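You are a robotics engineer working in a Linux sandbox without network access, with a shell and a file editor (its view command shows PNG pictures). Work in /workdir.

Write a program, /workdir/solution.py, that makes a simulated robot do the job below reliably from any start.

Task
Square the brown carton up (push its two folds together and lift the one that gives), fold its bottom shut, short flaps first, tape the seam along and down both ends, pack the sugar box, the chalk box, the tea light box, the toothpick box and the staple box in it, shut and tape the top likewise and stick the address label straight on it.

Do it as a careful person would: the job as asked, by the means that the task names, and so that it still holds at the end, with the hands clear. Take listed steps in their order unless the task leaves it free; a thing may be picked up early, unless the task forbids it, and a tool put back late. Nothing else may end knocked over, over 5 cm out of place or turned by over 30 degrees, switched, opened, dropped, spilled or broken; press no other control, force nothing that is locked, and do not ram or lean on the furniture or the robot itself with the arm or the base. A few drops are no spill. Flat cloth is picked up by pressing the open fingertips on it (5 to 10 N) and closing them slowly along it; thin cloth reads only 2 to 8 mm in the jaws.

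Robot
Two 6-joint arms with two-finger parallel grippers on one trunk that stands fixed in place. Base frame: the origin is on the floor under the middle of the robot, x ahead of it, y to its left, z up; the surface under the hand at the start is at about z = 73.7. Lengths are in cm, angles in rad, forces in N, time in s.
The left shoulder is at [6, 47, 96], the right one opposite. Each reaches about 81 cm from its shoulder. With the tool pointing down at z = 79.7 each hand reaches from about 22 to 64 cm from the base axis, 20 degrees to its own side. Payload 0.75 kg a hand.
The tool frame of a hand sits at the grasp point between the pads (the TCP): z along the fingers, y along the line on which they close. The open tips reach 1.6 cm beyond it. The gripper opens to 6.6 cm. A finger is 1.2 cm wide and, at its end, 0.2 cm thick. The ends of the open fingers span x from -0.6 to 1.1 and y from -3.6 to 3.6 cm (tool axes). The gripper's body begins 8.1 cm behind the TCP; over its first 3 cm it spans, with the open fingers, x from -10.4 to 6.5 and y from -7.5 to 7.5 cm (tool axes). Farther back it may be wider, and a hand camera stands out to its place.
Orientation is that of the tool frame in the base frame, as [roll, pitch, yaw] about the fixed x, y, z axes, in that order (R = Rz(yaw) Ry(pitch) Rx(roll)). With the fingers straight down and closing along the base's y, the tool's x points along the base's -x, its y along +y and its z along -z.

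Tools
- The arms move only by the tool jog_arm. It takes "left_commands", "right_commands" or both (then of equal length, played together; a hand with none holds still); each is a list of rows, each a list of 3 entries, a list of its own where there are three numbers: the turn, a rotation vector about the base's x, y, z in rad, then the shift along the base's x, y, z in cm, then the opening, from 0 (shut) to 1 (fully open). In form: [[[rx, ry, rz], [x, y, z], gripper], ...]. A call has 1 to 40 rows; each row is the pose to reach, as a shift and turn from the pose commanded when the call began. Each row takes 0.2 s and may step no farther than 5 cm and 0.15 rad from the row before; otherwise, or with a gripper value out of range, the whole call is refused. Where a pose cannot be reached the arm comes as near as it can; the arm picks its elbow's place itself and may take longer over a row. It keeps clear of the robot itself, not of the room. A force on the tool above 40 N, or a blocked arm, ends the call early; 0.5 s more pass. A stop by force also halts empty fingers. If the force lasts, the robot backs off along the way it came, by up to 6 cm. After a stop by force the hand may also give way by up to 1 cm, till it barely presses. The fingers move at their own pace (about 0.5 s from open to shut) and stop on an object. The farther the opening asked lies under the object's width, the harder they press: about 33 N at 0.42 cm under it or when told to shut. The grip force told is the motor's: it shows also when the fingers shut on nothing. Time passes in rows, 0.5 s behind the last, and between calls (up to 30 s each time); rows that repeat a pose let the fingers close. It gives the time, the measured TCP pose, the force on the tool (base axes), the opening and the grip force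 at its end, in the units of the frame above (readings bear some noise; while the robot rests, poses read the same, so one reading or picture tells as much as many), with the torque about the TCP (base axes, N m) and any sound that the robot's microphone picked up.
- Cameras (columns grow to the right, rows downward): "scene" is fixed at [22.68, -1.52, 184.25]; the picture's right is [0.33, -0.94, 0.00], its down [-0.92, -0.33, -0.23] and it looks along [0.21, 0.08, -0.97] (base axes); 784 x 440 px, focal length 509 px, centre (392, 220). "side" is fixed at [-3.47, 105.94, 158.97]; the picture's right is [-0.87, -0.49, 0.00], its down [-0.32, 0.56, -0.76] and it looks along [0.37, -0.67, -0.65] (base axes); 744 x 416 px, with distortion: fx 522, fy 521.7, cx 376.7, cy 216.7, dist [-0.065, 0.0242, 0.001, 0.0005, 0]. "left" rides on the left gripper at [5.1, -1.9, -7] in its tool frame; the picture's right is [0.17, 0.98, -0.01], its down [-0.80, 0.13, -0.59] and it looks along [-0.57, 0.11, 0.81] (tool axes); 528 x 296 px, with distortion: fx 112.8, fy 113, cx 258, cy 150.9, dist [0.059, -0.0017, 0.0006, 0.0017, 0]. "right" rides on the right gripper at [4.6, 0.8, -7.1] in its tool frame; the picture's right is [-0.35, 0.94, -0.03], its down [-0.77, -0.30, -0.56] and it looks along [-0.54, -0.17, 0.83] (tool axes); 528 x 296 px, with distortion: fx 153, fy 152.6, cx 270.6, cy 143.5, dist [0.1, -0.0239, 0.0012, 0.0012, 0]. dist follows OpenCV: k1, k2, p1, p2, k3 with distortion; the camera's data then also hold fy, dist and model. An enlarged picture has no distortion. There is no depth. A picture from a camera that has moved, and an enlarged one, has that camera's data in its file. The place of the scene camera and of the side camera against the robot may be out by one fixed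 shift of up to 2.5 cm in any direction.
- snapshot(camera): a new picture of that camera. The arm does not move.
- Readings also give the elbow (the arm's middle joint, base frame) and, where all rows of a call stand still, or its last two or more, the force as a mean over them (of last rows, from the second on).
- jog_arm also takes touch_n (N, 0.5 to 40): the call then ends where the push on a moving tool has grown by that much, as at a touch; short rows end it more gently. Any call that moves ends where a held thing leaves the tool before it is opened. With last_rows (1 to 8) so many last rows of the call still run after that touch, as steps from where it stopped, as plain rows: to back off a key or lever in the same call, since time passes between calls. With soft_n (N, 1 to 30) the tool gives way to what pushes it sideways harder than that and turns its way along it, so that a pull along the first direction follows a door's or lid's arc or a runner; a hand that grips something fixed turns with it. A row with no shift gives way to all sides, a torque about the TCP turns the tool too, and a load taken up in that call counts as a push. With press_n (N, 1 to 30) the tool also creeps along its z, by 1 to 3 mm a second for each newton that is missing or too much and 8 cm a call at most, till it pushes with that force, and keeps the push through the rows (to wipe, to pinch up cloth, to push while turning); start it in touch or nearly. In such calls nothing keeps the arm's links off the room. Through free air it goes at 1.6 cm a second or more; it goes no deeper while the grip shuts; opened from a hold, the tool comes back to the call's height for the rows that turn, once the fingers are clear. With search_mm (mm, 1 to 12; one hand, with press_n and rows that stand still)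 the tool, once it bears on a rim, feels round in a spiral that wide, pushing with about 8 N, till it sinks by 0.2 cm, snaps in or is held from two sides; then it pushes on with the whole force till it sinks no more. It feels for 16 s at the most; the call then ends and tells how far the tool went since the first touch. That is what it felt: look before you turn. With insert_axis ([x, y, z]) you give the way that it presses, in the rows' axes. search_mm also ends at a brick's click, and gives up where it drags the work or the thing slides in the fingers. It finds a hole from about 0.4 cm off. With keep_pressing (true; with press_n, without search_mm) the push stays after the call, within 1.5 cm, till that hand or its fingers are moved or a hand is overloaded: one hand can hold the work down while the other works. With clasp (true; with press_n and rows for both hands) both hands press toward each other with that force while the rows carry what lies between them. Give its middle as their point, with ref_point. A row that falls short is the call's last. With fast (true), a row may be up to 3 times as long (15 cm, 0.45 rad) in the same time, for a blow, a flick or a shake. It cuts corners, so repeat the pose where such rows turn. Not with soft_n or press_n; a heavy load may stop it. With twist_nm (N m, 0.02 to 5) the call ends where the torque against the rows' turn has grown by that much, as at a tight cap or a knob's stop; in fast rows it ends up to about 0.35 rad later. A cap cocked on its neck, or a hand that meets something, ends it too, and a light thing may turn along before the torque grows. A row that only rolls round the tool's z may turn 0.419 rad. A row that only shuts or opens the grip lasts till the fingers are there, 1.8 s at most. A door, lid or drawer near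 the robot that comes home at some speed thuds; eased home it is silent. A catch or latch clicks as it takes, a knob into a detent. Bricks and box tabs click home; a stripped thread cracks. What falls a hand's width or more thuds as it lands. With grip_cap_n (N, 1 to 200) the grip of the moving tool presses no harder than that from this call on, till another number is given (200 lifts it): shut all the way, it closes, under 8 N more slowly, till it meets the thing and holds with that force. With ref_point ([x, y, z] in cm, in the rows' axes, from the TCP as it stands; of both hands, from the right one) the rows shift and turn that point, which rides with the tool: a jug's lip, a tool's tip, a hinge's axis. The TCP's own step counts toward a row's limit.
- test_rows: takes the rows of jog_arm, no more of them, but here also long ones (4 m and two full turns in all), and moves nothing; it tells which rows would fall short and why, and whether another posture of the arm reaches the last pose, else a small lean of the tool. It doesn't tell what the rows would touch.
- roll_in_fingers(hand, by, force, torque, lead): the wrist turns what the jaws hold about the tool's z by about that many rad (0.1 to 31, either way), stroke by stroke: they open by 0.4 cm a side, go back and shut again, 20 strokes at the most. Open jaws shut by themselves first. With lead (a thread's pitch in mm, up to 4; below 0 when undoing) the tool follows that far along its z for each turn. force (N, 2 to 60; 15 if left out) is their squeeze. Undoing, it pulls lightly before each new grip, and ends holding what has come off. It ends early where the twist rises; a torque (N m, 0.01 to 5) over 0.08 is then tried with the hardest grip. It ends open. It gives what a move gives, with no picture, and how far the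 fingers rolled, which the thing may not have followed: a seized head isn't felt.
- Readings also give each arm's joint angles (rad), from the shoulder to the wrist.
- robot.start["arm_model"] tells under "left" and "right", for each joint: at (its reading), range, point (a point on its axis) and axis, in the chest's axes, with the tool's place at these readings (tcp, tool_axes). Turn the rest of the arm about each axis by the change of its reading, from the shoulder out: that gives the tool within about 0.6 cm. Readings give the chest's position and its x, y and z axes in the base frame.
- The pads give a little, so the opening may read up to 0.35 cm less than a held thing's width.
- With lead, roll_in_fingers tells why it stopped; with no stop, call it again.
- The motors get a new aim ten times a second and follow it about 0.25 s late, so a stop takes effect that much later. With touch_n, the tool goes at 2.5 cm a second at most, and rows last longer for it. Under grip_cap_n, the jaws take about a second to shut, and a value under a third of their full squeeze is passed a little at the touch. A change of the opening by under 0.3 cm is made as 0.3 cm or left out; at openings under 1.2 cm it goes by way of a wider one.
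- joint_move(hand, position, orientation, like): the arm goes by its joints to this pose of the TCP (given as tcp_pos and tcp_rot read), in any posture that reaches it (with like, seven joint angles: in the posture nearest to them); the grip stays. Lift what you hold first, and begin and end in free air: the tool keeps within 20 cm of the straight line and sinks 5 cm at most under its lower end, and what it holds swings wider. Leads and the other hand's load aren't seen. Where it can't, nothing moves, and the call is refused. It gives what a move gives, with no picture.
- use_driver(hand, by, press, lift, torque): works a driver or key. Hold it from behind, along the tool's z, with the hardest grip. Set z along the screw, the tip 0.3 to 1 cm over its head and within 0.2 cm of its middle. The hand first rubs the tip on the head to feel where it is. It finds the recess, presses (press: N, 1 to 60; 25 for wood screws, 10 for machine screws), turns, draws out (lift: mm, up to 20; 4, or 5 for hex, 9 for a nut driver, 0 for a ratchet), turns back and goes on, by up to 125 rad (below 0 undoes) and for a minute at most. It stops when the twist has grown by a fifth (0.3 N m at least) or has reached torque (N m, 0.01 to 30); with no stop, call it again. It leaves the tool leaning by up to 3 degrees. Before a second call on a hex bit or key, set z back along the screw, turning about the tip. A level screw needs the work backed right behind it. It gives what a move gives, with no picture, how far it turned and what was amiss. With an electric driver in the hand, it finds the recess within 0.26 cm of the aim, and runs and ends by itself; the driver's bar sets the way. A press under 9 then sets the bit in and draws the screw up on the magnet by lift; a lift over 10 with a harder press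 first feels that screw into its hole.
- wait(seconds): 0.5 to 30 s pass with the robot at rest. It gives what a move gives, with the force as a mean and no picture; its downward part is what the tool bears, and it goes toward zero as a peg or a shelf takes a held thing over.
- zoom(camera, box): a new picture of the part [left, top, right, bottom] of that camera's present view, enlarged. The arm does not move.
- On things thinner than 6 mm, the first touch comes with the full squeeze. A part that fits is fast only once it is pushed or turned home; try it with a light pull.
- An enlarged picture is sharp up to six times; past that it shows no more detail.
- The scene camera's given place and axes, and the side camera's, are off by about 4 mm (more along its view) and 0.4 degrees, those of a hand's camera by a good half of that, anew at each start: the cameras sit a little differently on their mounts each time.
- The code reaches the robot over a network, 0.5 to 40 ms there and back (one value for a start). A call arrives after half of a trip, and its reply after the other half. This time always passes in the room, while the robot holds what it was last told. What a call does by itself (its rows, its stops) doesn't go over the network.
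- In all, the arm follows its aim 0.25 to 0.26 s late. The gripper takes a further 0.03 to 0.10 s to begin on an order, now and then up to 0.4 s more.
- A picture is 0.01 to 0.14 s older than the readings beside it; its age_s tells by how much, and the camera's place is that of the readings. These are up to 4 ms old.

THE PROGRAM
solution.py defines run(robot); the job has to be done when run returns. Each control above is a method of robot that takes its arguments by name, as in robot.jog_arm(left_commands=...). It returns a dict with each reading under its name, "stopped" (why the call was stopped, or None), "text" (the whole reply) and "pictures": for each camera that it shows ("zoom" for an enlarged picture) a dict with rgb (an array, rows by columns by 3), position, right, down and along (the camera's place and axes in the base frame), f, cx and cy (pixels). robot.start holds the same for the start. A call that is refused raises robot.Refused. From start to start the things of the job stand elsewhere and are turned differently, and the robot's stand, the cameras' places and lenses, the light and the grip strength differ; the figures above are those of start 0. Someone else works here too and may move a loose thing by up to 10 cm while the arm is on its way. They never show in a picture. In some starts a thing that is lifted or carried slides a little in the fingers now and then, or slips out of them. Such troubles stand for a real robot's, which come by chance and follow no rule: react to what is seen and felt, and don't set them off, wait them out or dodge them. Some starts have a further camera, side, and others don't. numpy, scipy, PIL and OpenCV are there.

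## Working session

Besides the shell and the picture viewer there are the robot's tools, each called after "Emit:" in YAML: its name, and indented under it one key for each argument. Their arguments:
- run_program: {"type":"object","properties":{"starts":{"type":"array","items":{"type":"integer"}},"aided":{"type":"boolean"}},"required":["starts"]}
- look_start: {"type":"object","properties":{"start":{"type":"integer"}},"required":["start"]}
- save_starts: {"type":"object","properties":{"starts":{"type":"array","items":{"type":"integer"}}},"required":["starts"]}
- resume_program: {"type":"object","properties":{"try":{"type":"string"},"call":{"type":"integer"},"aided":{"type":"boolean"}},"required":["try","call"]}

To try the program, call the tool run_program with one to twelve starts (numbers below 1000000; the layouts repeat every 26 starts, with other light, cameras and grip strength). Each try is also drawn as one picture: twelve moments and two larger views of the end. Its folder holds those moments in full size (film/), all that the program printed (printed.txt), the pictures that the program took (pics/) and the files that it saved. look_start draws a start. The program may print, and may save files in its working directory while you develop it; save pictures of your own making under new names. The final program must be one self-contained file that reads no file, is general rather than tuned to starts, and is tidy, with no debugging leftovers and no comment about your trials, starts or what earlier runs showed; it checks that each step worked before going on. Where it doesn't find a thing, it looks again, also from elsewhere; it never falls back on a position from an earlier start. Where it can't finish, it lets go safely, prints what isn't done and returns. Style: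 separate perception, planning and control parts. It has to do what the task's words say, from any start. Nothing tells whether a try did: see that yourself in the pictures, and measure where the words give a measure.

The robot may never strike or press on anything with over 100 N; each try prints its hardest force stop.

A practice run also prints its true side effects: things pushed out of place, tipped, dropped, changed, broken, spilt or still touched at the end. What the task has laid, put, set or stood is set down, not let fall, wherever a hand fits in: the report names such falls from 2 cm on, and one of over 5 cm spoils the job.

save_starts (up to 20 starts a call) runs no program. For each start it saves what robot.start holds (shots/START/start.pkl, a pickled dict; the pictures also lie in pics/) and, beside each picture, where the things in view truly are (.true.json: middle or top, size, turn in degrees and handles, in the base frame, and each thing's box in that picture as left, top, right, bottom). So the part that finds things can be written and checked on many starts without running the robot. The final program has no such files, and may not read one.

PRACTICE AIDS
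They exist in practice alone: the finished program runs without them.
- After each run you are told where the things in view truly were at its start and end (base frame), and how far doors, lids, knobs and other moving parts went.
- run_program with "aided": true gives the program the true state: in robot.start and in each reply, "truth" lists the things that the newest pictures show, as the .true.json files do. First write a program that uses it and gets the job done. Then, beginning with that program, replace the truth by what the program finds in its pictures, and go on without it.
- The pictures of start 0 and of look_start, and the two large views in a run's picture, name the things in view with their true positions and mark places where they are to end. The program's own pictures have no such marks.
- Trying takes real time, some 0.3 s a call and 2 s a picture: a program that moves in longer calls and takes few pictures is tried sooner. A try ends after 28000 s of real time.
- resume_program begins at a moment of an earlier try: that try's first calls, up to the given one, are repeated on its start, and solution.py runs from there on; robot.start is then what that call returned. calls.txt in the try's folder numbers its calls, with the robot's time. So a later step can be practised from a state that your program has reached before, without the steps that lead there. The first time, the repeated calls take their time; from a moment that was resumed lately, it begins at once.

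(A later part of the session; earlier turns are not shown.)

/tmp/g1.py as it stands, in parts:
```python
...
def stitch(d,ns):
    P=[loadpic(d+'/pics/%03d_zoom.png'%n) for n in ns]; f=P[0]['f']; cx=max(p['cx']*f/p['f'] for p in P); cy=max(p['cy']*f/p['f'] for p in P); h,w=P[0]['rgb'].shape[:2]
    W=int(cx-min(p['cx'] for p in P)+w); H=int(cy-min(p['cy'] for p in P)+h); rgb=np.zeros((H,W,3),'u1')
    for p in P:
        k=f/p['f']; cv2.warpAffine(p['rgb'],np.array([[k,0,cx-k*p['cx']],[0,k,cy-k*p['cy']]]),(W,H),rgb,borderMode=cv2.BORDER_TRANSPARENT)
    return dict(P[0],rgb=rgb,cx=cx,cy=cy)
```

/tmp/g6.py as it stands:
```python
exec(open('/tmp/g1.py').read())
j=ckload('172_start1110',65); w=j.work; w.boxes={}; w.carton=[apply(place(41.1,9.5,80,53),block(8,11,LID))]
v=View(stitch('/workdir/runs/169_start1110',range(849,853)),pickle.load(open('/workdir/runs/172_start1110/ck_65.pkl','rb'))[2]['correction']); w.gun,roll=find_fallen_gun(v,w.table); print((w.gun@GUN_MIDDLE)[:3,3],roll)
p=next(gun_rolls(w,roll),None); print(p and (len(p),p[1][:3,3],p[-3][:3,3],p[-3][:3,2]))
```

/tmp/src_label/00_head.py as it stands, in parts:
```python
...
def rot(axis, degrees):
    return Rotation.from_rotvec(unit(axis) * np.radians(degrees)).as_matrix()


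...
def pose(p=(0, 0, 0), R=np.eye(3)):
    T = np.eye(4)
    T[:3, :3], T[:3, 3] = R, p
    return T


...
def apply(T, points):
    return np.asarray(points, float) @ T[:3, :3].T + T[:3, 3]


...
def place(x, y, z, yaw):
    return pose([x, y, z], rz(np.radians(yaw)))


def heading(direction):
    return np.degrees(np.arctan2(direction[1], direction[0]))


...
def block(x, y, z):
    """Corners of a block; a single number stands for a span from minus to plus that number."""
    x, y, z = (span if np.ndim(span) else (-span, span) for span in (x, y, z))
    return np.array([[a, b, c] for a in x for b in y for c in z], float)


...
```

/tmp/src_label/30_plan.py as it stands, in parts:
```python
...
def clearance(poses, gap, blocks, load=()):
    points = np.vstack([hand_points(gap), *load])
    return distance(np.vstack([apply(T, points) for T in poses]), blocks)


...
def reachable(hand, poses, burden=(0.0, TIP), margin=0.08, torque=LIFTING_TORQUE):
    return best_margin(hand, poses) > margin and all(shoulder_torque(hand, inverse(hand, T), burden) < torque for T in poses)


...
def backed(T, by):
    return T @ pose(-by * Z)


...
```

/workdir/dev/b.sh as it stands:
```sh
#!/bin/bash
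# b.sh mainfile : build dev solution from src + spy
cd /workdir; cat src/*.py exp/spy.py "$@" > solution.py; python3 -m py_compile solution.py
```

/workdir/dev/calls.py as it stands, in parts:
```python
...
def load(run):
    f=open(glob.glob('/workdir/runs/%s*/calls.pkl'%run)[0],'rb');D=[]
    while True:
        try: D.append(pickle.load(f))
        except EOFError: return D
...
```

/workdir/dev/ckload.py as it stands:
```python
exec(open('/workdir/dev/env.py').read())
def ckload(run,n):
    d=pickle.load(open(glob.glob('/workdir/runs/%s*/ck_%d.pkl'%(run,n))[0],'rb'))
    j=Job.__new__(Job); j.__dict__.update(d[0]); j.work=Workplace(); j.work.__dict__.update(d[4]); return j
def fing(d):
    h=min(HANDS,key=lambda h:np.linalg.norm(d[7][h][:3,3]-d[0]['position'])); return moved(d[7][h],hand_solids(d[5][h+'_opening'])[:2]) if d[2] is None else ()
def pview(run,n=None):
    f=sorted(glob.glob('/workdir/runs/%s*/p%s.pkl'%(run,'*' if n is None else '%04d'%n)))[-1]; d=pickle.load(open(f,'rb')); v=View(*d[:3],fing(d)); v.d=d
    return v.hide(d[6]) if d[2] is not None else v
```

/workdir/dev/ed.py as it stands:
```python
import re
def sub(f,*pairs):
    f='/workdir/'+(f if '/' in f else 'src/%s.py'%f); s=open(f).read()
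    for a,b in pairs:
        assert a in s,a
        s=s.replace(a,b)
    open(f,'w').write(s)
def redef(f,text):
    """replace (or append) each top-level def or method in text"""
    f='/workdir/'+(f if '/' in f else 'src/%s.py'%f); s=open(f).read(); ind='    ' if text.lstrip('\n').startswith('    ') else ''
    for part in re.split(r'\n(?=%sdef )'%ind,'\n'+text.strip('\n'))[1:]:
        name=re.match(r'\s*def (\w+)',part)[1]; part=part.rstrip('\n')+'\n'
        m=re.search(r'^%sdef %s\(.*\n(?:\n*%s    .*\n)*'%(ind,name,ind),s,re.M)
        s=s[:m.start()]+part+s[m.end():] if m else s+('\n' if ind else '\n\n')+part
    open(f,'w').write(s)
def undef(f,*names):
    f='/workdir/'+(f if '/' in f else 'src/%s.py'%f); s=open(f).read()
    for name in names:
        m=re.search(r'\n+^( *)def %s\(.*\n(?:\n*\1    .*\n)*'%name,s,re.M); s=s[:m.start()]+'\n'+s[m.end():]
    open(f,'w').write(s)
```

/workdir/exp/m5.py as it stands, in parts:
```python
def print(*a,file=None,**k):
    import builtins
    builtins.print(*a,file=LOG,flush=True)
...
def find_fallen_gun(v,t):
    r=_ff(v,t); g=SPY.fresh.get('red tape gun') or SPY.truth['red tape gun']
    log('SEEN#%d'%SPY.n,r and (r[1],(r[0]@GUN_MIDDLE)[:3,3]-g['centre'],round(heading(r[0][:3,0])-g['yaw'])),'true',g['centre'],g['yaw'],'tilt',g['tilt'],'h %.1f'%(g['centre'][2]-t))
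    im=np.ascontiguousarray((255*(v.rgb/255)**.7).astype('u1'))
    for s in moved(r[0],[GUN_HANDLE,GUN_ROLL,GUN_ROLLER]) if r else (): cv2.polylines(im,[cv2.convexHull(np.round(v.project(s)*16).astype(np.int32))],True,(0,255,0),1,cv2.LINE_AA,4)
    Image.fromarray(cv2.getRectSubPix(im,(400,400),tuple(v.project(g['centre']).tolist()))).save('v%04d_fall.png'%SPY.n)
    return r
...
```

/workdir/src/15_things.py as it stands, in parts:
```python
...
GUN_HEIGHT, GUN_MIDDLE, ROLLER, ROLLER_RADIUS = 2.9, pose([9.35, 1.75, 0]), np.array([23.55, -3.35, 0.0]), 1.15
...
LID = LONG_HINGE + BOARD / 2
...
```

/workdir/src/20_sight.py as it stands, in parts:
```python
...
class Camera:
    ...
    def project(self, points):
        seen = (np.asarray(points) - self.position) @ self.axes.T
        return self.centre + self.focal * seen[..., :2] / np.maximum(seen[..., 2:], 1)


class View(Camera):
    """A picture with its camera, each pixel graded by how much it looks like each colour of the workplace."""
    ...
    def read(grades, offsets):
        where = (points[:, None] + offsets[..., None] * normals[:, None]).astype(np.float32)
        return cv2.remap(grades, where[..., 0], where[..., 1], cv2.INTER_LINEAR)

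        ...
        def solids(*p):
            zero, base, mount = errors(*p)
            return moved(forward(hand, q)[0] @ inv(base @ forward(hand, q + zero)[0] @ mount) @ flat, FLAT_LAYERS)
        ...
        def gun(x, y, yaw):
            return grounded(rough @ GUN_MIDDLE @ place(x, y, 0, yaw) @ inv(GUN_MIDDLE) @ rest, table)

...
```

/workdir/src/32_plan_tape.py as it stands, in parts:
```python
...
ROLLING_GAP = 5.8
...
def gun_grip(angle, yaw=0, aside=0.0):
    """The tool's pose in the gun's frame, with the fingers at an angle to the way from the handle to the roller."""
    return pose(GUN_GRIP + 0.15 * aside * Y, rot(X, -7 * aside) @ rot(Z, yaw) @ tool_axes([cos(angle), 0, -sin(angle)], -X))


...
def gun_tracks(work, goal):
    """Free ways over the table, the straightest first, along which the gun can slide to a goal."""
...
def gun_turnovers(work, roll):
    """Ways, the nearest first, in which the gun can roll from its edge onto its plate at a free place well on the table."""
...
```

```bash
cd /workdir && cp dev/solution_run169.py solution.py && cat /tmp/g1.py && cat src/32_plan_tape.py
```

```text
exec(open('/workdir/dev/ckload.py').read())
import inspect,time
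s=open('/workdir/src/20_sight.py').read(); s=s[s.index('def find_fallen_gun'):s.index('def fit_held_gun')]
s=s[:s.index('    found, roll =')]+'    F={r:fit(T) for r,T in GUN_RESTS.items()}; return F,{r:round(match(T)) for r,T in F.items()}\n'
exec(s.replace('find_fallen_gun','ffg'))
def stitch(d,ns):
    P=[loadpic(d+'/pics/%03d_zoom.png'%n) for n in ns]; f=P[0]['f']; cx=max(p['cx']*f/p['f'] for p in P); cy=max(p['cy']*f/p['f'] for p in P); h,w=P[0]['rgb'].shape[:2]
    W=int(cx-min(p['cx'] for p in P)+w); H=int(cy-min(p['cy'] for p in P)+h); rgb=np.zeros((H,W,3),'u1')
    for p in P:
        k=f/p['f']; cv2.warpAffine(p['rgb'],np.array([[k,0,cx-k*p['cx']],[0,k,cy-k*p['cy']]]),(W,H),rgb,borderMode=cv2.BORDER_TRANSPARENT)
    return dict(P[0],rgb=rgb,cx=cx,cy=cy)


GUN_GRIP, GUN_GAP, GUN_WEIGHT, GUN_BALANCE = np.array([4.3, 0.0, -0.4]), 4.8, 3.0, np.array([12.0, 1.0, 0.0])
ROLLING_GAP = 5.8
TAPING_HOLD = pose([5.2, 0, 0], tool_axes([cos(100), 0, -sin(100)], -X))
ON_WALL, ON_LID = HALF_LENGTH + BOARD + ROLLER_RADIUS, LID + ROLLER_RADIUS


def gun_grip(angle, yaw=0, aside=0.0):
    """The tool's pose in the gun's frame, with the fingers at an angle to the way from the handle to the roller."""
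    return pose(GUN_GRIP + 0.15 * aside * Y, rot(X, -7 * aside) @ rot(Z, yaw) @ tool_axes([cos(angle), 0, -sin(angle)], -X))


def gun_lift(work, gun, torque=LIFTING_TORQUE):
    """The right hand's path from the handle of the lying gun up to where the gun hangs free; None if it is out of reach."""
    def path(aside, angle, yaw):
        grip, hanging = gun @ gun_grip(angle, yaw, aside), raised(gun @ pose(3 * aside * Y) @ gun_grip(60, yaw), 12)
        return [grip, blend(grip, hanging, 0.5), hanging, raised(hanging, 14)]

    paths = [path(*how) for how in product((0, 1, -1, 1.8, -1.8), (80, 60), (0, 6, -6, 12, -12))]
    paths = [path for path in paths
             if reachable("right", path, (GUN_WEIGHT / 2, TIP), torque=torque - 0.3) and handy("right", path[0])
             and reachable("right", path[-1:], gun_burden(gun_grip(25)), torque=torque)]
    return max(paths, key=lambda path: min(0.9, clearance(path[:3], GUN_GAP, work.solids("gun", "table"))), default=None)


def free_to_lift(work, gun, room=0.2, torque=LIFTING_TORQUE):
    """Whether the right hand has the room and the strength to take a gun that lies so."""
    path = gun_lift(work, gun, torque)
    return bool(path) and clearance(path, GUN_GAP, work.solids("gun", "table")) > room


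def aloft(bearing, pitch):
    """The right hand high over the table, pitched up from pointing down toward its bracket's bearing."""
    return pose([42, -32, 106 + pitch / 9], rot(Z, bearing) @ rot(Y, -pitch) @ DOWN)


def rolling(y, z, lean, skew=0):
    """The gun in the carton's frame, its roller over the seam and its handle leaning toward +y."""
    return at([0, y, z], rot(Y, skew) @ rot(X, -lean) @ np.column_stack([-Z, -Y, -X]), ROLLER)


def rolled(*points):
    """Poses of the gun, in fine steps, through points that each give y, z, lean and skew."""
    steps = [np.linspace(a, b, int(abs(b[2] - a[2]) / 9) + 2)[1:] for a, b in zip(points, points[1:])]
    return [rolling(*point) for point in np.vstack([points[:1], *steps])]


def first_leg(work, carton, hold, room, torque):
    """Points up the end wall at which the tape begins, with the gun as square to it as may be; None if the hand lacks the room."""
    for lean, skew, lowest in product((-80, -66, -61), (0, 7, 14), (-0.7, 0)):
        leg = [(-ON_WALL, 2.5 + up, np.clip(lean - 2.5 * up, -80, -61), skew) for up in np.linspace(lowest, 2.6, 3)]
        guns = [carton @ pose(-back * Y) @ rolling(*point) for point in leg for back in (0, 1.8)]
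        if apply(guns[0], GUN_ROLL)[:, 2].min() > work.table + 0.7 \
                and reachable("right", [gun @ hold for gun in guns], gun_burden(hold), torque=torque) \
                and clearance([gun @ hold for gun in guns], 2.0, work.solids("carton", "table", "gun"), gun_load(hold)) > room:
            return leg
    return None


def seam_hold(carton):
    """The open left hand's path down till a fingertip is on each long flap, near the seam's end, and its path away."""
    def paths(yaw):
        held = at([0, 7.5, LID], rot(Z, yaw) @ tool_axes([0, -1, -1], -Z), [-0.6, 0, 1.6])
        return [[carton @ pose([0, y, up]) @ held for y, up in way]
                for way in (((0, 10), (0, 5), (0, 2), (0, -0.4)), np.linspace((0, 1.5), (8, 12), 5))]

    return max(map(paths, (-22, -26, -30, -14, -6)), key=lambda ways: min(0.06, best_margin("left", ways[0] + ways[1])))


def wall_push(out, up=0.0):
    """The open left hand with its fingertips at the end wall."""
    return at([0, HALF_LENGTH + BOARD + out, up + 1.5], tool_axes([0, -sin(28), -cos(28)], Z), [-0.6, 0, 1.6])


def lid_hold(carton, up, aside=5.8):
    """The shut left hand on the far long flap, leaning away from the seam and, the farther off the carton is, toward its shoulder."""
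    slant = np.interp(np.linalg.norm((carton[:3, 3] - SHOULDER["left"])[:2]), [69, 75], [34, 48])
    on_edge = rot(Z, 27)  # a flat fingertip cuts into the card
    R = rot(Y, 23 + slant / 2) @ tool_axes([0, -sin(slant), -cos(slant)], Z) @ on_edge
    return carton @ at([aside, 1 + aside, LID + up], R, [1.1, 0, 1.6])


def gun_burden(hold):
    return GUN_WEIGHT, apply(inv(hold), GUN_BALANCE)


def gun_load(hold):
    return [apply(inv(hold), lattice(GUN_BLOCKS, 3))]


def dangling_load(tool):
    """The points, in the tool's frame, of a gun that may have swung straight down from the fingers."""
    return [lattice([block(4, 4, (-20.5, 0))], 4) @ tool[:3, :3]]


def bench_margin(work, gun):
    """How much room the lying gun, and the hand that takes it, have to spare beside the carton at its bench."""
    return min(distance(apply(gun, lattice(GUN_BLOCKS, 2.5)), round_bench(work, 0)) - 2,
               (distance(apply(gun, [GUN_GRIP]), round_bench(work, 0)) - 11) / 2)


def gun_spots(work, home, room=()):
    """Free places where the gun can lie and be taken again: the safest first and, of those, the nearest to a home."""
    points, blocks = lattice(GUN_BLOCKS, 2.5), work.solids("gun", "table")
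    options = sorted(product(range(-24, 19, 2), range(-36, 13, 2), range(-60, 61, 12)),
                     key=lambda how: np.hypot(*how[:2]) + abs(how[2]) / 8)
    for (borne, limits), (x, y, turn) in product((([GUN_ROLL, GUN_ROLLER], (0.8, 10.2)), ([GUN_ROLL], (0.6, 10.4))), options):
        spot = pose([x, y, 0]) @ home @ GUN_MIDDLE @ place(0, 0, 0, turn) @ inv(GUN_MIDDLE)
        if distance(apply(spot, points), blocks) > 0.8 and distance(apply(spot, points), work.carton + list(room)) > 1.5 \
                and work.bears(moved(spot, borne)) and free_to_lift(work, spot, *limits) \
                and clearance(gun_lift(work, spot), GUN_GAP, work.carton) > 2.5:
            yield spot


def gun_place(work, home, room):
    """Where to lay the gun: near its home and outside some room or, failing that, as little inside it as may be."""
    for spot in gun_spots(work, home, room):
        return spot
    return max(gun_spots(work, home), key=lambda spot: distance(apply(spot, lattice(GUN_BLOCKS, 2.5)), room), default=home)


def tearing_off(tool, carton):
    """The right hand's way up from the carton's second end and back over it, on which the outstretched arm need not rise."""
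    wrist = apply(tool, -HAND_LENGTH * Z)
    path = [pose(wrist, rot(carton[:3, 1], -angle)) @ pose(-wrist) @ tool for angle in range(8, 41, 8)]
    return path + [swung("right", path[-1], -by * carton[:3, 1]) for by in (5, 10, 15)]


def last_leg(work, carton, hold, room, torque):
    """Points from over the seam's end round the edge and down the end wall; None if the hand lacks the room or the strength."""
    for skew, lean in product((4, 8, 12, 16), (96, 91, 86)):
        leg = [(11, ON_LID + 1.2, 14, 0), (13.6, 7.2, 60, skew), (ON_WALL + 1, 5, lean, skew), (ON_WALL, 5, lean, skew),
               (ON_WALL, 1.8, lean, skew)]
        path = [carton @ rolling(*point) @ hold for point in [(-1, ON_LID, 10, 0), *leg]]
        if clearance([raised(path[-1], -0.6)], 2.0, work.solids("carton", "gun"), gun_load(hold)) > room \
                and reachable("right", path, gun_burden(hold), torque=torque):
            return leg
    return None


def finishing_place(work, carton, hold, at_a_pinch=False):
    """The nearest place to which the carton can be pushed so that the gun reaches down its second end; None if there is none."""
    def workable(goal):
        return distance(apply(goal, body), others) > 1.2 and clearance([lid_hold(goal, 0)], 0.0, others) > 1 \
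            and reachable("left", [lid_hold(goal, 3), lid_hold(goal, -2, 2)]) \
            and reachable("right", [pivoting("right", goal, 0, 2.5, 4, 50, 12)], margin=0.1)

    body, others = lattice([block(8, 11, LID)], 3), work.solids("carton", "table", "gun")
    goals = [carton @ pose(rot(Z, curve * far / 2) @ (-far * Y), rot(Z, curve * far))
             for curve, far in product((0, -0.3, 0.3, -0.6, 0.6), range(2, 39))]
    limits = [(1.5, 10.2), (1.5, 10.5), (1.5, 10.8)] + at_a_pinch * [(0.9, 10.8), (0.9, HOLDING_TORQUE)]
    return next((goal for limit, goal in product(limits, filter(workable, goals)) if last_leg(work, goal, hold, *limit)), None)


def starting_places(work, carton):
    """Places for the carton, the handiest first, at which the tape can be begun and from which it can be finished."""
    def grid(ys, xs, yaws):
        return [place(x, y, carton[2, 3], yaw) for y, x, yaw in product(ys, xs, yaws)]

    def free(T):
        return distance(apply(T, body), work.solids("carton", "table")) > 1.5 and work.bears([drum(T[:2, 3], 4.5, (0,))])

    body = lattice([block(8, 11, LID)], 3)
    places = sorted(grid((1, 3.3, 5.6, 8), (36.8, 38.5), (45, 40, 35, 52, 59)), key=lambda T: apart(T, carton)) \
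        + grid(range(-5, 9, 2), (40.5, 42.5), (45, 40, 35, 52)) + grid(range(10, 25, 2), (37, 34), (45, 40, 35, 30))
    for T in chain([carton], filter(free, places)):
        room, torque = (1.5, 10.75) if T is carton else (2.5, LIFTING_TORQUE)
        if first_leg(work, T, TAPING_HOLD, room, torque) and finishing_place(work, T, TAPING_HOLD) is not None:
            yield T


def inward_lift(work, gun, path):
    """The lifting path with the gun nearly level and, as far as the table under it is free, slanting away from the table's edge."""
    points, blocks = apply(gun, lattice(GUN_BLOCKS, 2.5)), work.solids("gun", "table")
    drifts = sorted((far * rot(Z, bearing) @ X for far, bearing in product((14, 10, 6, 3), range(-75, 76, 15))),
                    key=lambda drift: -drift[0])
    drifts = [drift for drift in drifts
              if all(distance(points + share * drift, blocks) > min(1.5, distance(points, blocks)) for share in (0.2, 0.5, 1))]
    for drift, tilt in product(drifts + [0 * X], (20, 0)):
        slanted = [pose(share * drift) @ T @ nudged(0, 0, 0, 0, tilt * min(1, 3 * share), 0)
                   for T, share in zip(path, (0, 0.1, 0.4, 1))]
        steps = [blend(A, B, share) for A, B in zip(slanted, slanted[1:]) for share in (0.25, 0.5, 0.75, 1)]
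        if reachable("right", steps, gun_burden(gun_grip(30)), 0.22, 10) and clearance(slanted[1:], 2.0, blocks) > 1.5:
            return slanted
    return path


def gun_tracks(work, goal):
    """Free ways over the table, the straightest first, along which the gun can slide to a goal."""
    points, blocks, shares = lattice(GUN_BLOCKS, 2.5), work.solids("gun", "table"), np.linspace(0, 1, 13)
    straight = [blend(work.gun @ GUN_MIDDLE, goal @ GUN_MIDDLE, share) @ inv(GUN_MIDDLE) for share in shares]
    for bulge in sorted(product(range(-12, 13, 4), range(-12, 13, 4), [0]), key=np.linalg.norm):
        track = [pose(np.multiply(bulge, 4 * share * (1 - share))) @ T for share, T in zip(shares, straight)]
        rooms = [distance(apply(T, points), blocks) for T in track]
        if min(rooms) > min(1.2, rooms[0], rooms[-1]) - 0.1 and work.bears([apply(track[6], GUN_HUB)]):
            yield track


def gun_slides(work, goal):
    """The paths, best first, on which the right hand slides the gun to a goal, by its handle or by the boss on its hub."""
    by_handle = [gun_grip(angle, 0, aside) for aside, angle in product((0, 1, -1), (80, 60))]
    by_boss = [at(GUN_BOSS - 0.35 * Z, rot(Z, turn) @ rot(Y, -pitch) @ DOWN, TIP + pitch / 35 * X)
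               for pitch, turn in product((0, 10, 20), range(0, 360, 30))]
    for (margin, holds), track in product(((0.15, by_handle + by_boss), (0.02, by_handle)), islice(gun_tracks(work, goal), 4)):
        for hold in holds:
            path = [backed(track[0] @ hold, 7), *(T @ hold for T in track), backed(track[-1] @ hold, 7)]
            if reachable("right", path, margin=margin) and clearance(path, GUN_GAP, work.solids("gun", "table")) > 0.6:
                yield path


def gun_turnovers(work, roll):
    """Ways, the nearest first, in which the gun can roll from its edge onto its plate at a free place well on the table."""
    points, blocks = lattice(GUN_BLOCKS, 2.5), work.solids("gun", "table")
    for x, y, turn in sorted(product(range(-12, 17, 4), range(-20, 17, 4), range(-6, 7, 3)), key=np.linalg.norm):
        spot = place(*work.gun[:3, 3] + [x, y, 0], heading(work.gun[:3, 0]) + 8 * turn)
        guns = [grounded(blend(spot @ GUN_RESTS[roll], spot, share), work.table) for share in np.linspace(0, 1, 10)]
        if work.bears([apply(T, GUN_HULL) for T in guns[::3]]) and min(distance(apply(T, points), blocks) for T in guns[::3]) > 1:
            yield guns


def gun_rolls(work, roll):
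    """Paths on which the right hand slides the gun on its edge to a free place and rolls it most of the way onto its plate.

    The opened hand turns upright before it leaves, or the gun would ride along on its lower finger.
    """
    def clear(poses):
        return reachable("right", poses) and clearance(poses, ROLLING_GAP, work.solids("gun", "table")) > 0.4

    def off_table(T):
        return raised(T, max(0, work.table + 0.4 - apply(T, hand_points(ROLLING_GAP))[:, 2].min()))

    holds = [backed(pose(along * X, rot(X, -roll) @ gun_grip(angle)[:3, :3] @ rot(Z, flip)), 0.3)
             for along, angle, flip in product((4, 0), (85, 73, 62), (180, 0))]
    holds = [hold for hold in holds if clear([backed(work.gun @ hold, 7), work.gun @ hold])]
    for steps, guns, hold in product((6, 5, 4), gun_turnovers(work, roll), holds):
        tilted = off_table(guns[steps] @ hold)
        upright = pose(tilted[:3, 3], (guns[0] @ hold)[:3, :3])
        leaving = [tilted, upright, backed(upright, 8)]
        for track in islice(gun_tracks(work, guns[0]), 2) if clear(leaving) else ():
            path = [backed(work.gun @ hold, 7), *(off_table(T @ hold) for T in track + guns[:steps]), *leaving]
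            if clear(path):
                yield path
```

```bash
cd /workdir && cat src/52_job_tape.py src/58_job_run.py && grep -n "def bears" -A14 src/*.py
```

```text
    # Handling the tape gun

    def holds_gun(self):
        return 1.6 < self.arms.opening("right") < 3.1

    def hold_gun(self, grip):
        """Notes the tool's pose in the frame of the gun that it holds."""
        self.gun_hold = grip
        self.arms.burden["right"], self.arms.contact["right"] = gun_burden(grip), apply(inv(grip), ROLLER)

    def slide_gun(self, goals):
        """Slides the lying gun to the first of the goals to which its way is free, with another grip after each failure.

        False if there is no such way, or if sliding keeps failing and the gun can be lifted instead.
        """
        arms, work = self.arms, self.work
        paths = list(islice((path for goal in islice(goals, 20) for path in gun_slides(work, goal)), self.failed_slides + 1))
        if not paths or self.failed_slides > 1 and free_to_lift(work, work.gun):
            self.failed_slides = 0
            return False
        path, arms.gap["right"] = paths[-1], GUN_GAP
        self.failed_slides += 1
        self.travel(right=path)
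        arms.settle("right")
        check(arms.descend("right", raised(path[1], 0.8), 4), "the fingers came down on the tape gun")
        arms.bear("right", 12, 0.7 + max(0, arms.overshoot("right")[2]))
        arms.go("right", gap=0, hold=4, grip_cap_n=15)
        check(self.holds_gun(), "the fingers missed the tape gun")
        arms.go("right", [raised(T, arms.aim["right"][2, 3] - path[1][2, 3]) for T in path[1:-1]], speed=5, turn=15)
        arms.go("right", gap=GUN_GAP, hold=2)
        arms.go("right", path[-1], grip_cap_n=200)
        self.failed_slides = 0
        return True

    def right_gun(self):
        """Looks over the table and, if the gun has fallen onto an edge, rolls it back onto its plate."""
        arms, work = self.arms, self.work
        fallen = find_fallen_gun(self.look_over_table(), work.table)
        if fallen is None:
            return
        work.gun, roll = fallen
        check(roll != 180, "the tape gun has fallen on its back")
        path, arms.gap["right"] = first(gun_rolls(work, roll), "the fallen tape gun is out of reach"), ROLLING_GAP
        self.travel(right=path)
        arms.settle("right")
        check(arms.descend("right", path[1], 4), "the fingers came down on the tape gun")
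        arms.go("right", gap=0, hold=4, grip_cap_n=200)
        check(arms.opening("right") > 1.6, "the fingers missed the tape gun")
        arms.go("right", path[2:-2], speed=5, turn=20)
        arms.go("right", gap=ROLLING_GAP, hold=4)
        arms.go("right", path[-2:], speed=5, turn=20)
        check(find_fallen_gun(self.look_over_table(), work.table) is None, "the tape gun did not tip onto its plate")

    def free_gun(self):
        """Slides the gun to where it can be lifted, if it lies hemmed in or too far off. True if it was slid."""
        work = self.work
        return not free_to_lift(work, work.gun) and self.slide_gun(gun_spots(work, work.gun))

    def reach_for_gun(self):
        """Brings the right fingers down beside the gun's handle. Returns the path that lifts the gun, or None if it lies elsewhere."""
        arms, work = self.arms, self.work
        self.locate_gun()
        if self.free_gun():
            return None
        path = gun_lift(work, work.gun) or gun_lift(work, work.gun, HOLDING_TORQUE)
        check(path, "the tape gun is out of reach")
        arms.gap["right"] = GUN_GAP
        self.travel(right=[backed(path[0], 8), *path])
        arms.settle("right")
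        seen = fit_lying_gun(self.sight.from_hand("right"), work.gun)
        if seen is None or apart(seen, work.gun) > 2:
            return None
        path = [pose((apply(seen, GUN_GRIP) - apply(work.gun, GUN_GRIP)) / 2) @ T for T in path]
        if arms.descend("right", [backed(path[0], 6), backed(path[0], 1.8)], 6):
            return path
        arms.go("right", backed(path[0], 8))
        return None

    def lift_gun(self):
        arms = self.arms
        path = first(filter(None, (self.reach_for_gun() for _ in range(5))), "the tape gun is not where it was seen")
        arms.go("right", path[0], speed=6)
        arms.go("right", gap=0, hold=4, grip_cap_n=15)
        check(self.holds_gun(), "the tape gun's handle was missed")
        path = inward_lift(self.work, self.work.gun, path)
        self.work.gun, self.gun_seat = None, TAPING_HOLD
        self.hold_gun(TAPING_HOLD)
        arms.go("right", path[1:], speed=8)
        check(self.holds_gun(), "the tape gun has slipped out")

    def take_gun(self):
        """Lifts the tape gun and lets it swing in the fingers till it hangs across them."""
        self.lift_gun()
        self.travel(right=[aloft(25, 20)], load=dangling_load(self.arms.aim["right"]))
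        self.travel(right=[aloft(25, 90), aloft(25, 140)])
        self.arms.go("right", aloft(25, 137), hold=3)
        self.arms.go("right", hold=2, grip_cap_n=200)

    def held_gun(self):
        return self.arms.pose("right") @ inv(self.gun_hold)

    def roller(self):
        return apply(inv(self.carton) @ self.held_gun(), ROLLER)

    def see_held_gun(self):
        """Finds how the gun sits in the fingers now."""
        check(self.holds_gun(), "the tape gun has slipped out")
        hold = fit_held_gun(self.sight.look(moved(self.held_gun(), GUN_BLOCKS)), self.arms.pose("right"), self.gun_seat)
        if hold is not None:
            self.hold_gun(hold)

    def lay_gun(self, room):
        """Lays the gun that hangs from the fingers on the table, near its home but outside some room."""
        spot = gun_place(self.work, self.gun_home, room)
        arms, path = self.arms, gun_lift(self.work, spot)[::-1]
        self.hold_gun(gun_grip(25))
        self.travel(right=path, load=gun_load(self.gun_hold) + dangling_load(arms.aim["right"]))
        arms.go("right", path[1], speed=8)
        arms.burden["right"], arms.contact["right"] = (0.0, TIP), TIP
        with suppress(Halt):
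            arms.go("right", [path[2], raised(path[3], 0.4)], speed=6, grip_cap_n=12)
        if arms.overshoot("right")[2] > 0.8:
            arms.go("right", raised(arms.pose("right"), 0.3), speed=4)
        self.work.gun, self.gun_hold = spot, None
        arms.go("right", gap=GUN_GAP, hold=3)
        arms.go("right", backed(arms.aim["right"], 8), grip_cap_n=200)
        self.park()

    def move_gun(self, room=()):
        self.lift_gun()
        self.lay_gun(room)

    def put_gun(self, room=()):
        self.travel(right=[aloft(25, 90)])
        self.travel(right=[aloft(25, 20)])
        self.lay_gun(room)

    # Taping

    def taping(self, *points):
        return [self.carton @ gun @ self.gun_hold for gun in rolled(*points)]

    def roll(self, *points, push=0 * Z, speed=8):
        """Moves the gun through the points. True if tape was heard to come off the roll."""
        earlier = len(self.arms.sounds)
        self.arms.go("right", self.taping(*points), push=self.carton[:3, :3] @ push, speed=speed, turn=20)
        return "rip" in self.arms.sounds[earlier:]

    def tape_torn(self):
        """Whether the present strip was heard to snap since it first took hold."""
        return "snap" in self.arms.sounds.partition("rip")[2]

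    def stick(self, points, inward, force, spare=0, hopping=False):
        """Feeds the roller in till it bears and the tape takes, and rolls it through the points, or hops from one to the next.

        So many last points are spare, for when no tape has run on the stretch before. Returns the point where the roller ends.
        """
        def pressed(point, off=0.0):
            return np.add(point, [*((depth - off) * inward[1:]), 0, 0])

        arms, way = self.arms, self.carton[:3, :3] @ inward
        depth, taken, heard = -0.7, False, []
        while True:
            check(depth < 3, "the tape gun's roller found no hold")
            taken |= self.roll(pressed(points[0]), push=force * inward, speed=3) or arms.force("right") @ way < -9
            slack = arms.overshoot("right") @ way
            depth += max(0.3, slack)
            if slack < (0.3 if taken else -1.2):
                break
        needed = len(points) - spare - 2
        for start, end in zip(points, points[1:]):
            if hopping:
                self.roll(pressed(start, 0.9), pressed(end, 0.9), speed=4)
            stretch = pressed(end, 0.5) if hopping else pressed(start), pressed(end)
            heard.append(self.roll(*stretch, push=1.1 * force * inward, speed=2.5))
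            depth += np.clip(arms.overshoot("right") @ way, 0, 0.7) + 0.3 * (not heard[-1])
            if len(heard) > needed and heard[-1]:
                break
        check(sum(heard) >= needed, "the tape did not stick")
        return points[len(heard)]

    def roll_along(self, start, end):
        self.roll((start, ON_LID + 0.8, 10, 0), speed=3)
        self.stick([(y, ON_LID, 10, 0) for y in np.linspace(start, end, 4)], -Z, force=8)

    def press_lid(self, aside):
        self.arms.go("left", [lid_hold(self.carton, up, aside) for up in (3, 0)], push=0 * Z, speed=8)
        self.arms.go("left", push=-18 * Z)
        self.arms.bear("left", 15)

    def begin_strip(self, leg):
        """Lays the tape up the first end, round the edge and along to the middle of the seam, in one piece.

        On the wall the roller hops: rolled upward under pressure, the gun turns in the fingers. The tape snaps where the roller
        runs over the edge, and where it leaves the wall too far under it.
        """
        leg = np.add(leg + [np.add(leg[-1], [0, up, -2.5 * up, 0]) for up in (1, 2, 3)], [0, self.leg_rise, 0, 0])
        self.roll(leg[0] + [-1.5, 0.3, 0, 0])
        self.arms.sounds = ""
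        top = self.stick(leg, Y, force=5, spare=3, hopping=True)
        self.roll(top + [-0.8, 0, 0, 0], speed=3)
        self.roll(top + [-0.8, 0, 0, 0], (-ON_WALL - 0.5, 7, -30, 0), (-9.4, ON_LID + 1.2, 10, 0))
        too_high = self.tape_torn()
        self.see_held_gun()
        self.roll_along(-9.4, -0.5)
        self.roll((self.roller()[1], ON_LID + 1.8, 10, 0))
        if self.tape_torn():
            self.leg_rise += -0.6 if too_high else 0.6
            raise Halt("the tape has snapped at the carton's edge")

    def tape_first_half(self):
        """Holds the long flaps shut while it tapes up the first end and along to the middle of the seam."""
        self.see_carton(FOLDED)
        arms, carton, leg = self.arms, self.carton, first_leg(self.work, self.carton, self.gun_hold, 1.0, HOLDING_TORQUE)
        check(leg, "the tape gun has no room at the carton's first end")
        above, (down, away) = (-17, 14, -35, leg[0][3]), seam_hold(carton)
        arms.gap["left"] = FULL_OPENING
        self.travel(left=down + away, right=self.taping(above, leg[0]))
        arms.go("left", down[2], push=-8 * Z, speed=6)
        arms.go("left", down[3], push=-18 * Z, speed=3)
        self.roll(above, np.add(leg[0], [-2.5, 3, 0, 0]))
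        self.see_carton(SHUT)
        check(abs(apply(inv(self.carton), arms.tip("left"))[0]) < 2.8, "the fingers do not hold both long flaps")
        self.see_held_gun()
        check(travel_time(self.gun_hold, TAPING_HOLD, 2.2, 20) < 1, "the tape gun has slid in the fingers")
        self.gun_seat = pose(self.gun_hold[:3, 3], TAPING_HOLD[:3, :3])
        self.begin_strip(leg)
        arms.go("left", away[0], push=0 * Z, speed=6)
        with suppress(FellShort):
            arms.go("left", away[-1])

    def tape_second_half(self):
        """Brings the carton to where the gun reaches its second end, tapes on and down that end, and tears the tape off."""
        arms, middle = self.arms, self.roller()[1] + 1
        self.travel(left=[self.carton @ wall_push(7, 14), self.carton @ wall_push(0), lid_hold(self.carton, 0)])
        for _ in range(3):
            goal = finishing_place(self.work, self.carton, self.gun_hold, at_a_pinch=True)
            if goal is not None:
                self.push_carton(goal)
            leg = last_leg(self.work, self.carton, self.gun_hold, 0.2 if goal is None else 0.8, HOLDING_TORQUE)
            if leg or goal is None:
                break
        check(leg, "the carton could not be pushed into the tape gun's reach")
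        self.press_lid(5.8)
        self.roll_along(middle, 9.8)
        arms.go("left", lid_hold(self.carton, 2), push=0 * Z, speed=6)
        arms.shift("left", self.carton[:3, :3] @ [3, -4, 1])
        self.roll(*leg[:3])
        self.press_lid(2)
        self.see_held_gun()
        self.roll(leg[2])
        self.stick([*np.linspace(*leg[3:], 3), np.add(leg[-1], [0, -0.6, 0, 0])], -Y, force=5, spare=1)
        whole = not self.tape_torn()
        with suppress(FellShort):
            self.roll(np.add(leg[-1], [1, 0.6, 0, 0]), speed=4)
        arms.go("left", lid_hold(self.carton, 2, 2), push=0 * Z, speed=6)
        arms.go("left", lid_hold(self.carton, 20, 12))
        self.park("left")
        arms.go("right", tearing_off(arms.aim["right"], self.carton), speed=8)
        arms.draw_in("right")
        check(whole, "the tape has snapped before its end")

    def tape_seam(self):
        self.see_carton(FOLDED)
        for _ in range(3):
            start = first(starting_places(self.work, self.carton), "there is no place where the carton can be taped")
            if start is self.carton:
                break
            self.slide_carton(start, FOLDED)
        self.take_gun()
        self.tape_first_half()
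        self.tape_second_half()

    def stow_gun(self, room):
        if self.holds_gun():
            self.travel(right=[aloft(25, 90)])
            self.see_carton(SHUT)
            self.put_gun(room())

    def tape(self, room):
        """Tapes the seam and lays the gun down, outside the room that the next step needs."""
        for _ in range(2):
            self.persist(self.tape_seam, tries=CARRYING_TRIES)
            self.persist(lambda: self.stow_gun(room), self.locate_gun)
            self.see_carton(SHUT)
            if tape_contrast(self.sight.look(self.work.carton), self.carton) > 0.06:
                return
        raise Halt("no tape shows on the seam")

    # The steps of the job, in their order

    def calibrate(self):
        """Learns where the hands truly are, and where the scene camera is, from views of the flat carton."""
        arms = self.arms
        self.survey()
        for hand in HANDS:
            found = first((found for found in map(self.measure_arm, [hand] * 3) if found),
                          f"the {hand} arm could not be measured")
            arms.zero[hand], arms.base[hand], arms.mount[hand] = found
            arms.aim[hand] = arms.pose(hand)
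        middle = pose(np.mean([SHOULDER[hand] - apply(arms.base[hand], SHOULDER[hand]) for hand in HANDS], axis=0))
        self.sight.correction, self.work.table = middle, self.work.table + middle[2, 3]
        for hand in HANDS:
            arms.base[hand], arms.aim[hand] = middle @ arms.base[hand], middle @ arms.aim[hand]
        self.survey()
        self.gun_home = self.work.gun

    def square_up(self):
        def attempt(angles):
            self.open_carton(self.persist(lambda: self.start_opening(next(heights), next(angles)), self.survey, 8))
            self.overbend()

        heights = cycle(((0.24, 0.8), (0.38, 0.9), (0.3, 0.68)))
        ajar = chain([(0,)], cycle([(5, 5, 2.5, 0)]))  # once opened and pressed flat again, the carton springs up a little
        self.persist(lambda: attempt(cycle(next(ajar))), self.flatten)

    def shut_bottom(self):
        self.stand_up("folding the bottom")
        self.fold_flaps(0)

    def tape_bottom(self):
        self.tape(lambda: bench_room(self.work))

    def fill(self):
        self.persist(self.lay_down, lambda: self.see_carton(SHUT))
        self.stand_up("packing")
        self.persist(self.splay_near_flap, lambda: self.see_carton((0, 0, -SPLAY / 2, 0)))
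        self.centre_carton((0, 0, -SPLAY, 0))
        self.pack()

    def shut_top(self):
        self.see_carton((0, 0, -SPLAY, 0))
        self.bench = self.work.bench("folding the top", self.foot)
        self.fold_flaps(SPLAY)

    def tape_top(self):
        goal = self.work.bench("labelling", self.foot)
        self.tape(lambda: label_room(self.work, self.carton, goal))
        self.persist(lambda: self.slide_carton(goal, SHUT), lambda: self.see_carton(SHUT))

    def stick_label(self):
        hold = level = seen = None
        for _ in range(5):
            if hold is None:
                level = self.persist(self.peel_label)
            elif (seen := self.lay_label(hold)) is not None:
                break
            hold = self.show_label(level)
        check(seen is not None, "the label did not stay on the carton")
        check(abs(wrap(heading(seen[:3, 0]) - heading(self.carton[:3, 1]))) < 5, "the label does not lie straight")

    def return_gun(self):
        """Brings the gun back to where it was at the start, unless it lies there."""
        for _ in range(5):
            if travel_time(self.locate_gun() @ GUN_MIDDLE, self.gun_home @ GUN_MIDDLE, 2.5, 12) < 1:
                return
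            self.persist(lambda: self.slide_gun([self.gun_home]) or self.free_gun() or self.move_gun(), self.locate_gun)
        raise Halt("the tape gun is not back in its place")

    def tidy_up(self):
        if distance(apply(self.gun_home, lattice(GUN_BLOCKS, 2.5)), self.work.carton) < 4:
            aside = pose(6 * Y) @ self.carton
            self.persist(lambda: self.slide_carton(aside, SHUT), lambda: self.see_carton(SHUT))
        self.return_gun()


STEPS = {"find the things": Job.calibrate, "square the carton up": Job.square_up, "fold the bottom shut": Job.shut_bottom,
         "tape the bottom": Job.tape_bottom, "pack the boxes": Job.fill, "fold the top shut": Job.shut_top,
         "tape the top": Job.tape_top, "stick the label on": Job.stick_label, "put the tape gun back": Job.tidy_up}


def run(robot):
    job, undone = Job(robot), list(STEPS)
    try:
        while undone:
            STEPS[undone[0]](job)
            undone.pop(0)
        print("The carton is packed, taped and labelled.")
    except Halt as failure:
        job.let_go()
        if job.gun_home is not None:
            with suppress(Halt):
                job.return_gun()
                undone.pop()
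            job.let_go()
        print(f"Stopped: {failure}. Not done: {', '.join(undone) or 'nothing'}.")
src/30_plan.py:33:    def bears(self, solids):
src/30_plan.py-34-        return not (outline_mask(solids) > self.top).any()
src/30_plan.py-35-
src/30_plan.py-36-    def bench(self, name, height=0.0):
src/30_plan.py-37-        """The carton's pose for a kind of work, as far inside the table's edge as need be and may be."""
src/30_plan.py-38-        (x, y, yaw), way, room = BENCHES[name]
src/30_plan.py-39-        edge = cv2.convexHull(PLAN[self.top > 0].astype(np.float32))
src/30_plan.py-40-        spots = np.linspace((0, 0), way, 11) + (x, y)
src/30_plan.py-41-        spot = next((spot for spot in spots if cv2.pointPolygonTest(edge, spot, True) > room), spots[-1])
src/30_plan.py-42-        return place(*spot, self.table + height, yaw)
src/30_plan.py-43-
src/30_plan.py-44-
src/30_plan.py-45-def lattice(solids, spacing=1.8):
src/30_plan.py-46-    """Points that fill six-sided solids."""
src/30_plan.py-47-    points = []
```

```bash
cd /workdir && cat > /tmp/g7.py <<'E'
exec(open('/tmp/g1.py').read())
j=ckload('172_start1110',65); w=work=j.work; w.boxes={}; w.carton=[apply(place(41.1,9.5,80,53),block(8,11,LID))]
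v=View(stitch('/workdir/runs/169_start1110',range(849,853)),pickle.load(open('/workdir/runs/172_start1110/ck_65.pkl','rb'))[2]['correction']); w.gun,roll=find_fallen_gun(v,w.table); print((w.gun@GUN_MIDDLE)[:3,3],roll,heading(w.gun[:3,0]), 'home',(j.gun_home@GUN_MIDDLE)[:3,3],heading(j.gun_home[:3,0]))
for along, angle, flip in product((4, 0,-3), (100,85, 73, 62), (180, 0)):
    hold=backed(pose(along * X, rot(X, -roll) @ gun_grip(angle)[:3, :3] @ rot(Z, flip)), 0.3)
    P=[backed(work.gun @ hold, 7), work.gun @ hold]
    print(along,angle,flip,reachable('right',P),round(clearance(P,ROLLING_GAP,work.solids('gun','table')),2),np.round(P[1][:3,3],1),np.round(P[1][:3,2],2))
t=time.time(); G=list(gun_turnovers(work,roll)); print(len(G),time.time()-t)
for g in G[:25]: print(np.round((g[0]@GUN_MIDDLE)[:3,3],1),round(heading(g[0][:3,0])),len(list(islice(gun_tracks(work,g[0]),2))))
im=np.ascontiguousarray((255*(v.rgb/255)**.7).astype('u1'))
for s in work.solids('table'): cv2.polylines(im,[cv2.convexHull(np.round(v.project(s)*16).astype(np.int32))],True,(0,255,0),1,cv2.LINE_AA,4)
Image.fromarray(cv2.getRectSubPix(im,(700,600),tuple(v.project((w.gun@GUN_MIDDLE)[:3,3]+[0,12,0]).tolist()))).save('view/g7.png')
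E
timeout 200 python3 /tmp/g7.py
```

```text
[ 42.93 -47.52  79.67] 270 -2.087474031333486 home [ 38.64 -18.05  77.71] 13.542075291812733
4 100 180 True 0.64 [ 37.3 -47.3  79.7] [ 0.19 -0.01 -0.98]
4 100 0 False 0.54 [ 37.3 -47.3  79.7] [ 0.19 -0.01 -0.98]
4 85 180 False 0.76 [ 37.2 -47.3  79.7] [ 0.44 -0.02 -0.9 ]
4 85 0 False 0.67 [ 37.2 -47.3  79.7] [ 0.44 -0.02 -0.9 ]
4 73 180 False 0.85 [ 37.1 -47.3  79.6] [ 0.62 -0.02 -0.79]
4 73 0 False 0.27 [ 37.1 -47.3  79.6] [ 0.62 -0.02 -0.79]
4 62 180 True -2.99 [ 37.1 -47.3  79.6] [ 0.75 -0.03 -0.66]
4 62 0 False -2.99 [ 37.1 -47.3  79.6] [ 0.75 -0.03 -0.66]
0 100 180 True 2.41 [ 33.5 -47.2  78.3] [ 0.19 -0.01 -0.98]
0 100 0 False 1.93 [ 33.5 -47.2  78.3] [ 0.19 -0.01 -0.98]
0 85 180 False 3.03 [ 33.5 -47.2  78.2] [ 0.44 -0.02 -0.9 ]
0 85 0 False -0.86 [ 33.5 -47.2  78.2] [ 0.44 -0.02 -0.9 ]
0 73 180 True -1.2 [ 33.4 -47.2  78.2] [ 0.62 -0.02 -0.79]
0 73 0 False -3.46 [ 33.4 -47.2  78.2] [ 0.62 -0.02 -0.79]
0 62 180 False -5.41 [ 33.4 -47.2  78.2] [ 0.75 -0.03 -0.66]
0 62 0 False -5.41 [ 33.4 -47.2  78.2] [ 0.75 -0.03 -0.66]
-3 100 180 False 3.76 [ 30.7 -47.1  77.2] [ 0.19 -0.01 -0.98]
-3 100 0 False 0.73 [ 30.7 -47.1  77.2] [ 0.19 -0.01 -0.98]
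-3 85 180 False 0.53 [ 30.7 -47.1  77.2] [ 0.44 -0.02 -0.9 ]
-3 85 0 False -3.66 [ 30.7 -47.1  77.2] [ 0.44 -0.02 -0.9 ]
-3 73 180 False -3.45 [ 30.6 -47.1  77.1] [ 0.62 -0.02 -0.79]
-3 73 0 False -4.6 [ 30.6 -47.1  77.1] [ 0.62 -0.02 -0.79]
-3 62 180 False -7.33 [ 30.6 -47.1  77.1] [ 0.75 -0.03 -0.66]
-3 62 0 False -7.33 [ 30.6 -47.1  77.1] [ 0.75 -0.03 -0.66]
56 0.6074304580688477
[ 38.  -51.3  79.7] -26 2
[ 42.  -55.3  79.7] -26 2
[ 46.  -51.3  79.7] -26 2
[ 38.  -55.3  79.7] -26 2
[ 46.  -55.3  79.7] -26 2
[ 39.6 -50.4  79.7] -50 2
[ 42.9 -55.5  79.7] -2 2
[ 35.6 -50.4  79.7] -50 2
[ 34.  -51.3  79.7] -26 2
[ 38.9 -55.5  79.7] -2 2
[ 46.9 -55.5  79.7] -2 2
[ 50.9 -51.5  79.7] -2 2
[ 34.  -55.3  79.7] -26 2
[ 46.  -59.3  79.7] -26 2
[ 50.  -55.3  79.7] -26 2
[ 50.9 -55.5  79.7] -2 2
[ 50.  -59.3  79.7] -26 2
[ 50.3 -51.7  79.7] 22 2
[ 42.9 -59.5  79.7] -2 2
[ 46.9 -59.5  79.7] -2 2
[ 54.9 -51.5  79.7] -2 2
[ 46.3 -55.7  79.7] 22 2
[ 54.  -55.3  79.7] -26 2
[ 54.3 -47.7  79.7] 22 2
[ 50.9 -59.5  79.7] -2 2
```

View /workdir/view/g7.png

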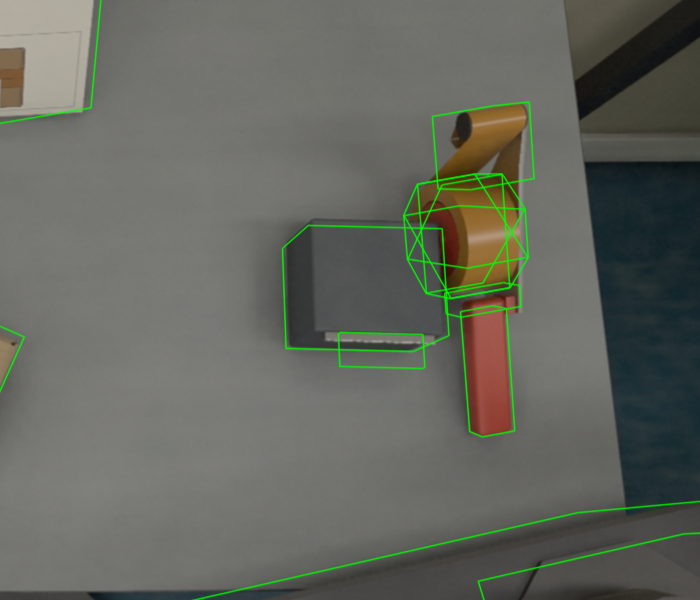

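```bash
cd /workdir && python3 - <<'E'
exec(open('dev/ed.py').read())
sub('32_plan_tape',("(85, 73, 62), (180, 0))]","(85, 73, 100, 62, 110), (180, 0))]"))
E
time timeout 300 python3 /tmp/g6.py; dev/b.sh exp/m5.py; ls runs | grep -E "^17[12]"; for d in runs/172_*; do echo $d; grep -v "^#" $d/log.txt | tail -12 | cut -c1-200; done
```

```text
[ 42.93 -47.52  79.67] 270
(23, array([ 37.26, -47.32,  79.69]), array([ 32.93, -49.41,  79.98]), array([ 0.33,  0.8 , -0.5 ]))
171_start1071
171_start1089
171_start1099
171_start1103
171_start1110
172_start1089
172_start1099
172_start1103
172_start1110
runs/172_start1089
WANT 270
SEEN#78 None true [56.6, -26.7, 77.5] -4.0 tilt 0 h 3.2
SEEN#92 (270, array([ 1.7, -8.2, -0.9]), 56) true [48.7, -29.6, 80.1] 35.0 tilt 90 h 5.8
RIGHT
SEEN#98 (270, array([ 1.7, -8.2, -0.9]), 55) true [48.7, -29.6, 80.1] 35.0 tilt 90 h 5.8
SEEN#111 None true [51.2, -40.5, 78.4] 63.0 tilt 9 h 4.1
OK
WANT 180
SEEN#117 None true [51.2, -40.5, 78.4] 63.0 tilt 9 h 4.1
  !124  heard: thud
SEEN#131 None true [46.6, -39.8, 80.6] 59.0 tilt 90 h 6.3
FAIL [('seek', 1884), ('first', 889)] <run_path>.Halt: the gun is nowhere to be seen
runs/172_start1099
  !119  right hand out of reach, approached as far as the arm can: row 1 (row 1: the arm can't take that pose from this posture; short by 0.0 cm and 0.07 rad) [1.43, -0.21, 1.76, 0.01, 1.6, -0.14] [-0
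SEEN#129 (270, array([-4.5, -6.7, -0.8]), 43) true [53.8, -47.4, 79.3] 15.0 tilt 90 h 5.7
Trying again: the fingers came down on the tape gun.
SEEN#143 None true [48.9, -48.9, 76.6] 46.0 tilt 0 h 3.0
OK
WANT 90
SEEN#149 None true [48.9, -48.9, 76.6] 46.0 tilt 0 h 3.0
SEEN#162 None true [38.0, -69.6, 81.4] -48.0 tilt 90 h 7.8
SETUP the fingers missed the tape gun
RIGHT
SEEN#191 None true [41.0, -67.5, 80.2] -56.0 tilt 90 h 6.6
OK
runs/172_start1103
CK cal 70 t=133
WANT 90
SEEN#76 None true [43.8, -26.3, 77.1] 23.0 tilt 0 h 3.2
SEEN#92 (90, array([ -6.7, -16.3,  -2.7]), 48) true [45.2, -34.9, 81.3] 12.0 tilt 90 h 7.4
RIGHT
SEEN#98 (90, array([ -6.7, -16.2,  -2.7]), 48) true [45.2, -34.9, 81.3] 12.0 tilt 90 h 7.4
SEEN#112 None true [24.9, -63.9, 77.1] 68.0 tilt 0 h 3.2
NO the tape gun is nowhere to be seen
runs/172_start1110
CK cal 65 t=127
WANT 90
SEEN#69 None true [38.6, -18.1, 77.6] 13.0 tilt 0 h 2.8
SETUP the fallen tape gun is out of reach
RIGHT
SEEN#76 None true [38.6, -18.1, 77.6] 13.0 tilt 0 h 2.8
OK
WANT 180
SEEN#80 None true [38.6, -18.1, 77.6] 13.0 tilt 0 h 2.8
  !89  heard: thud
SEEN#93 None true [41.2, -22.6, 80.9] -18.0 tilt 90 h 6.1
FAIL [('seek', 1884), ('first', 889)] <run_path>.Halt: the gun is nowhere to be seen
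real	0m4.356s
user	0m4.301s
sys	0m0.152s
```

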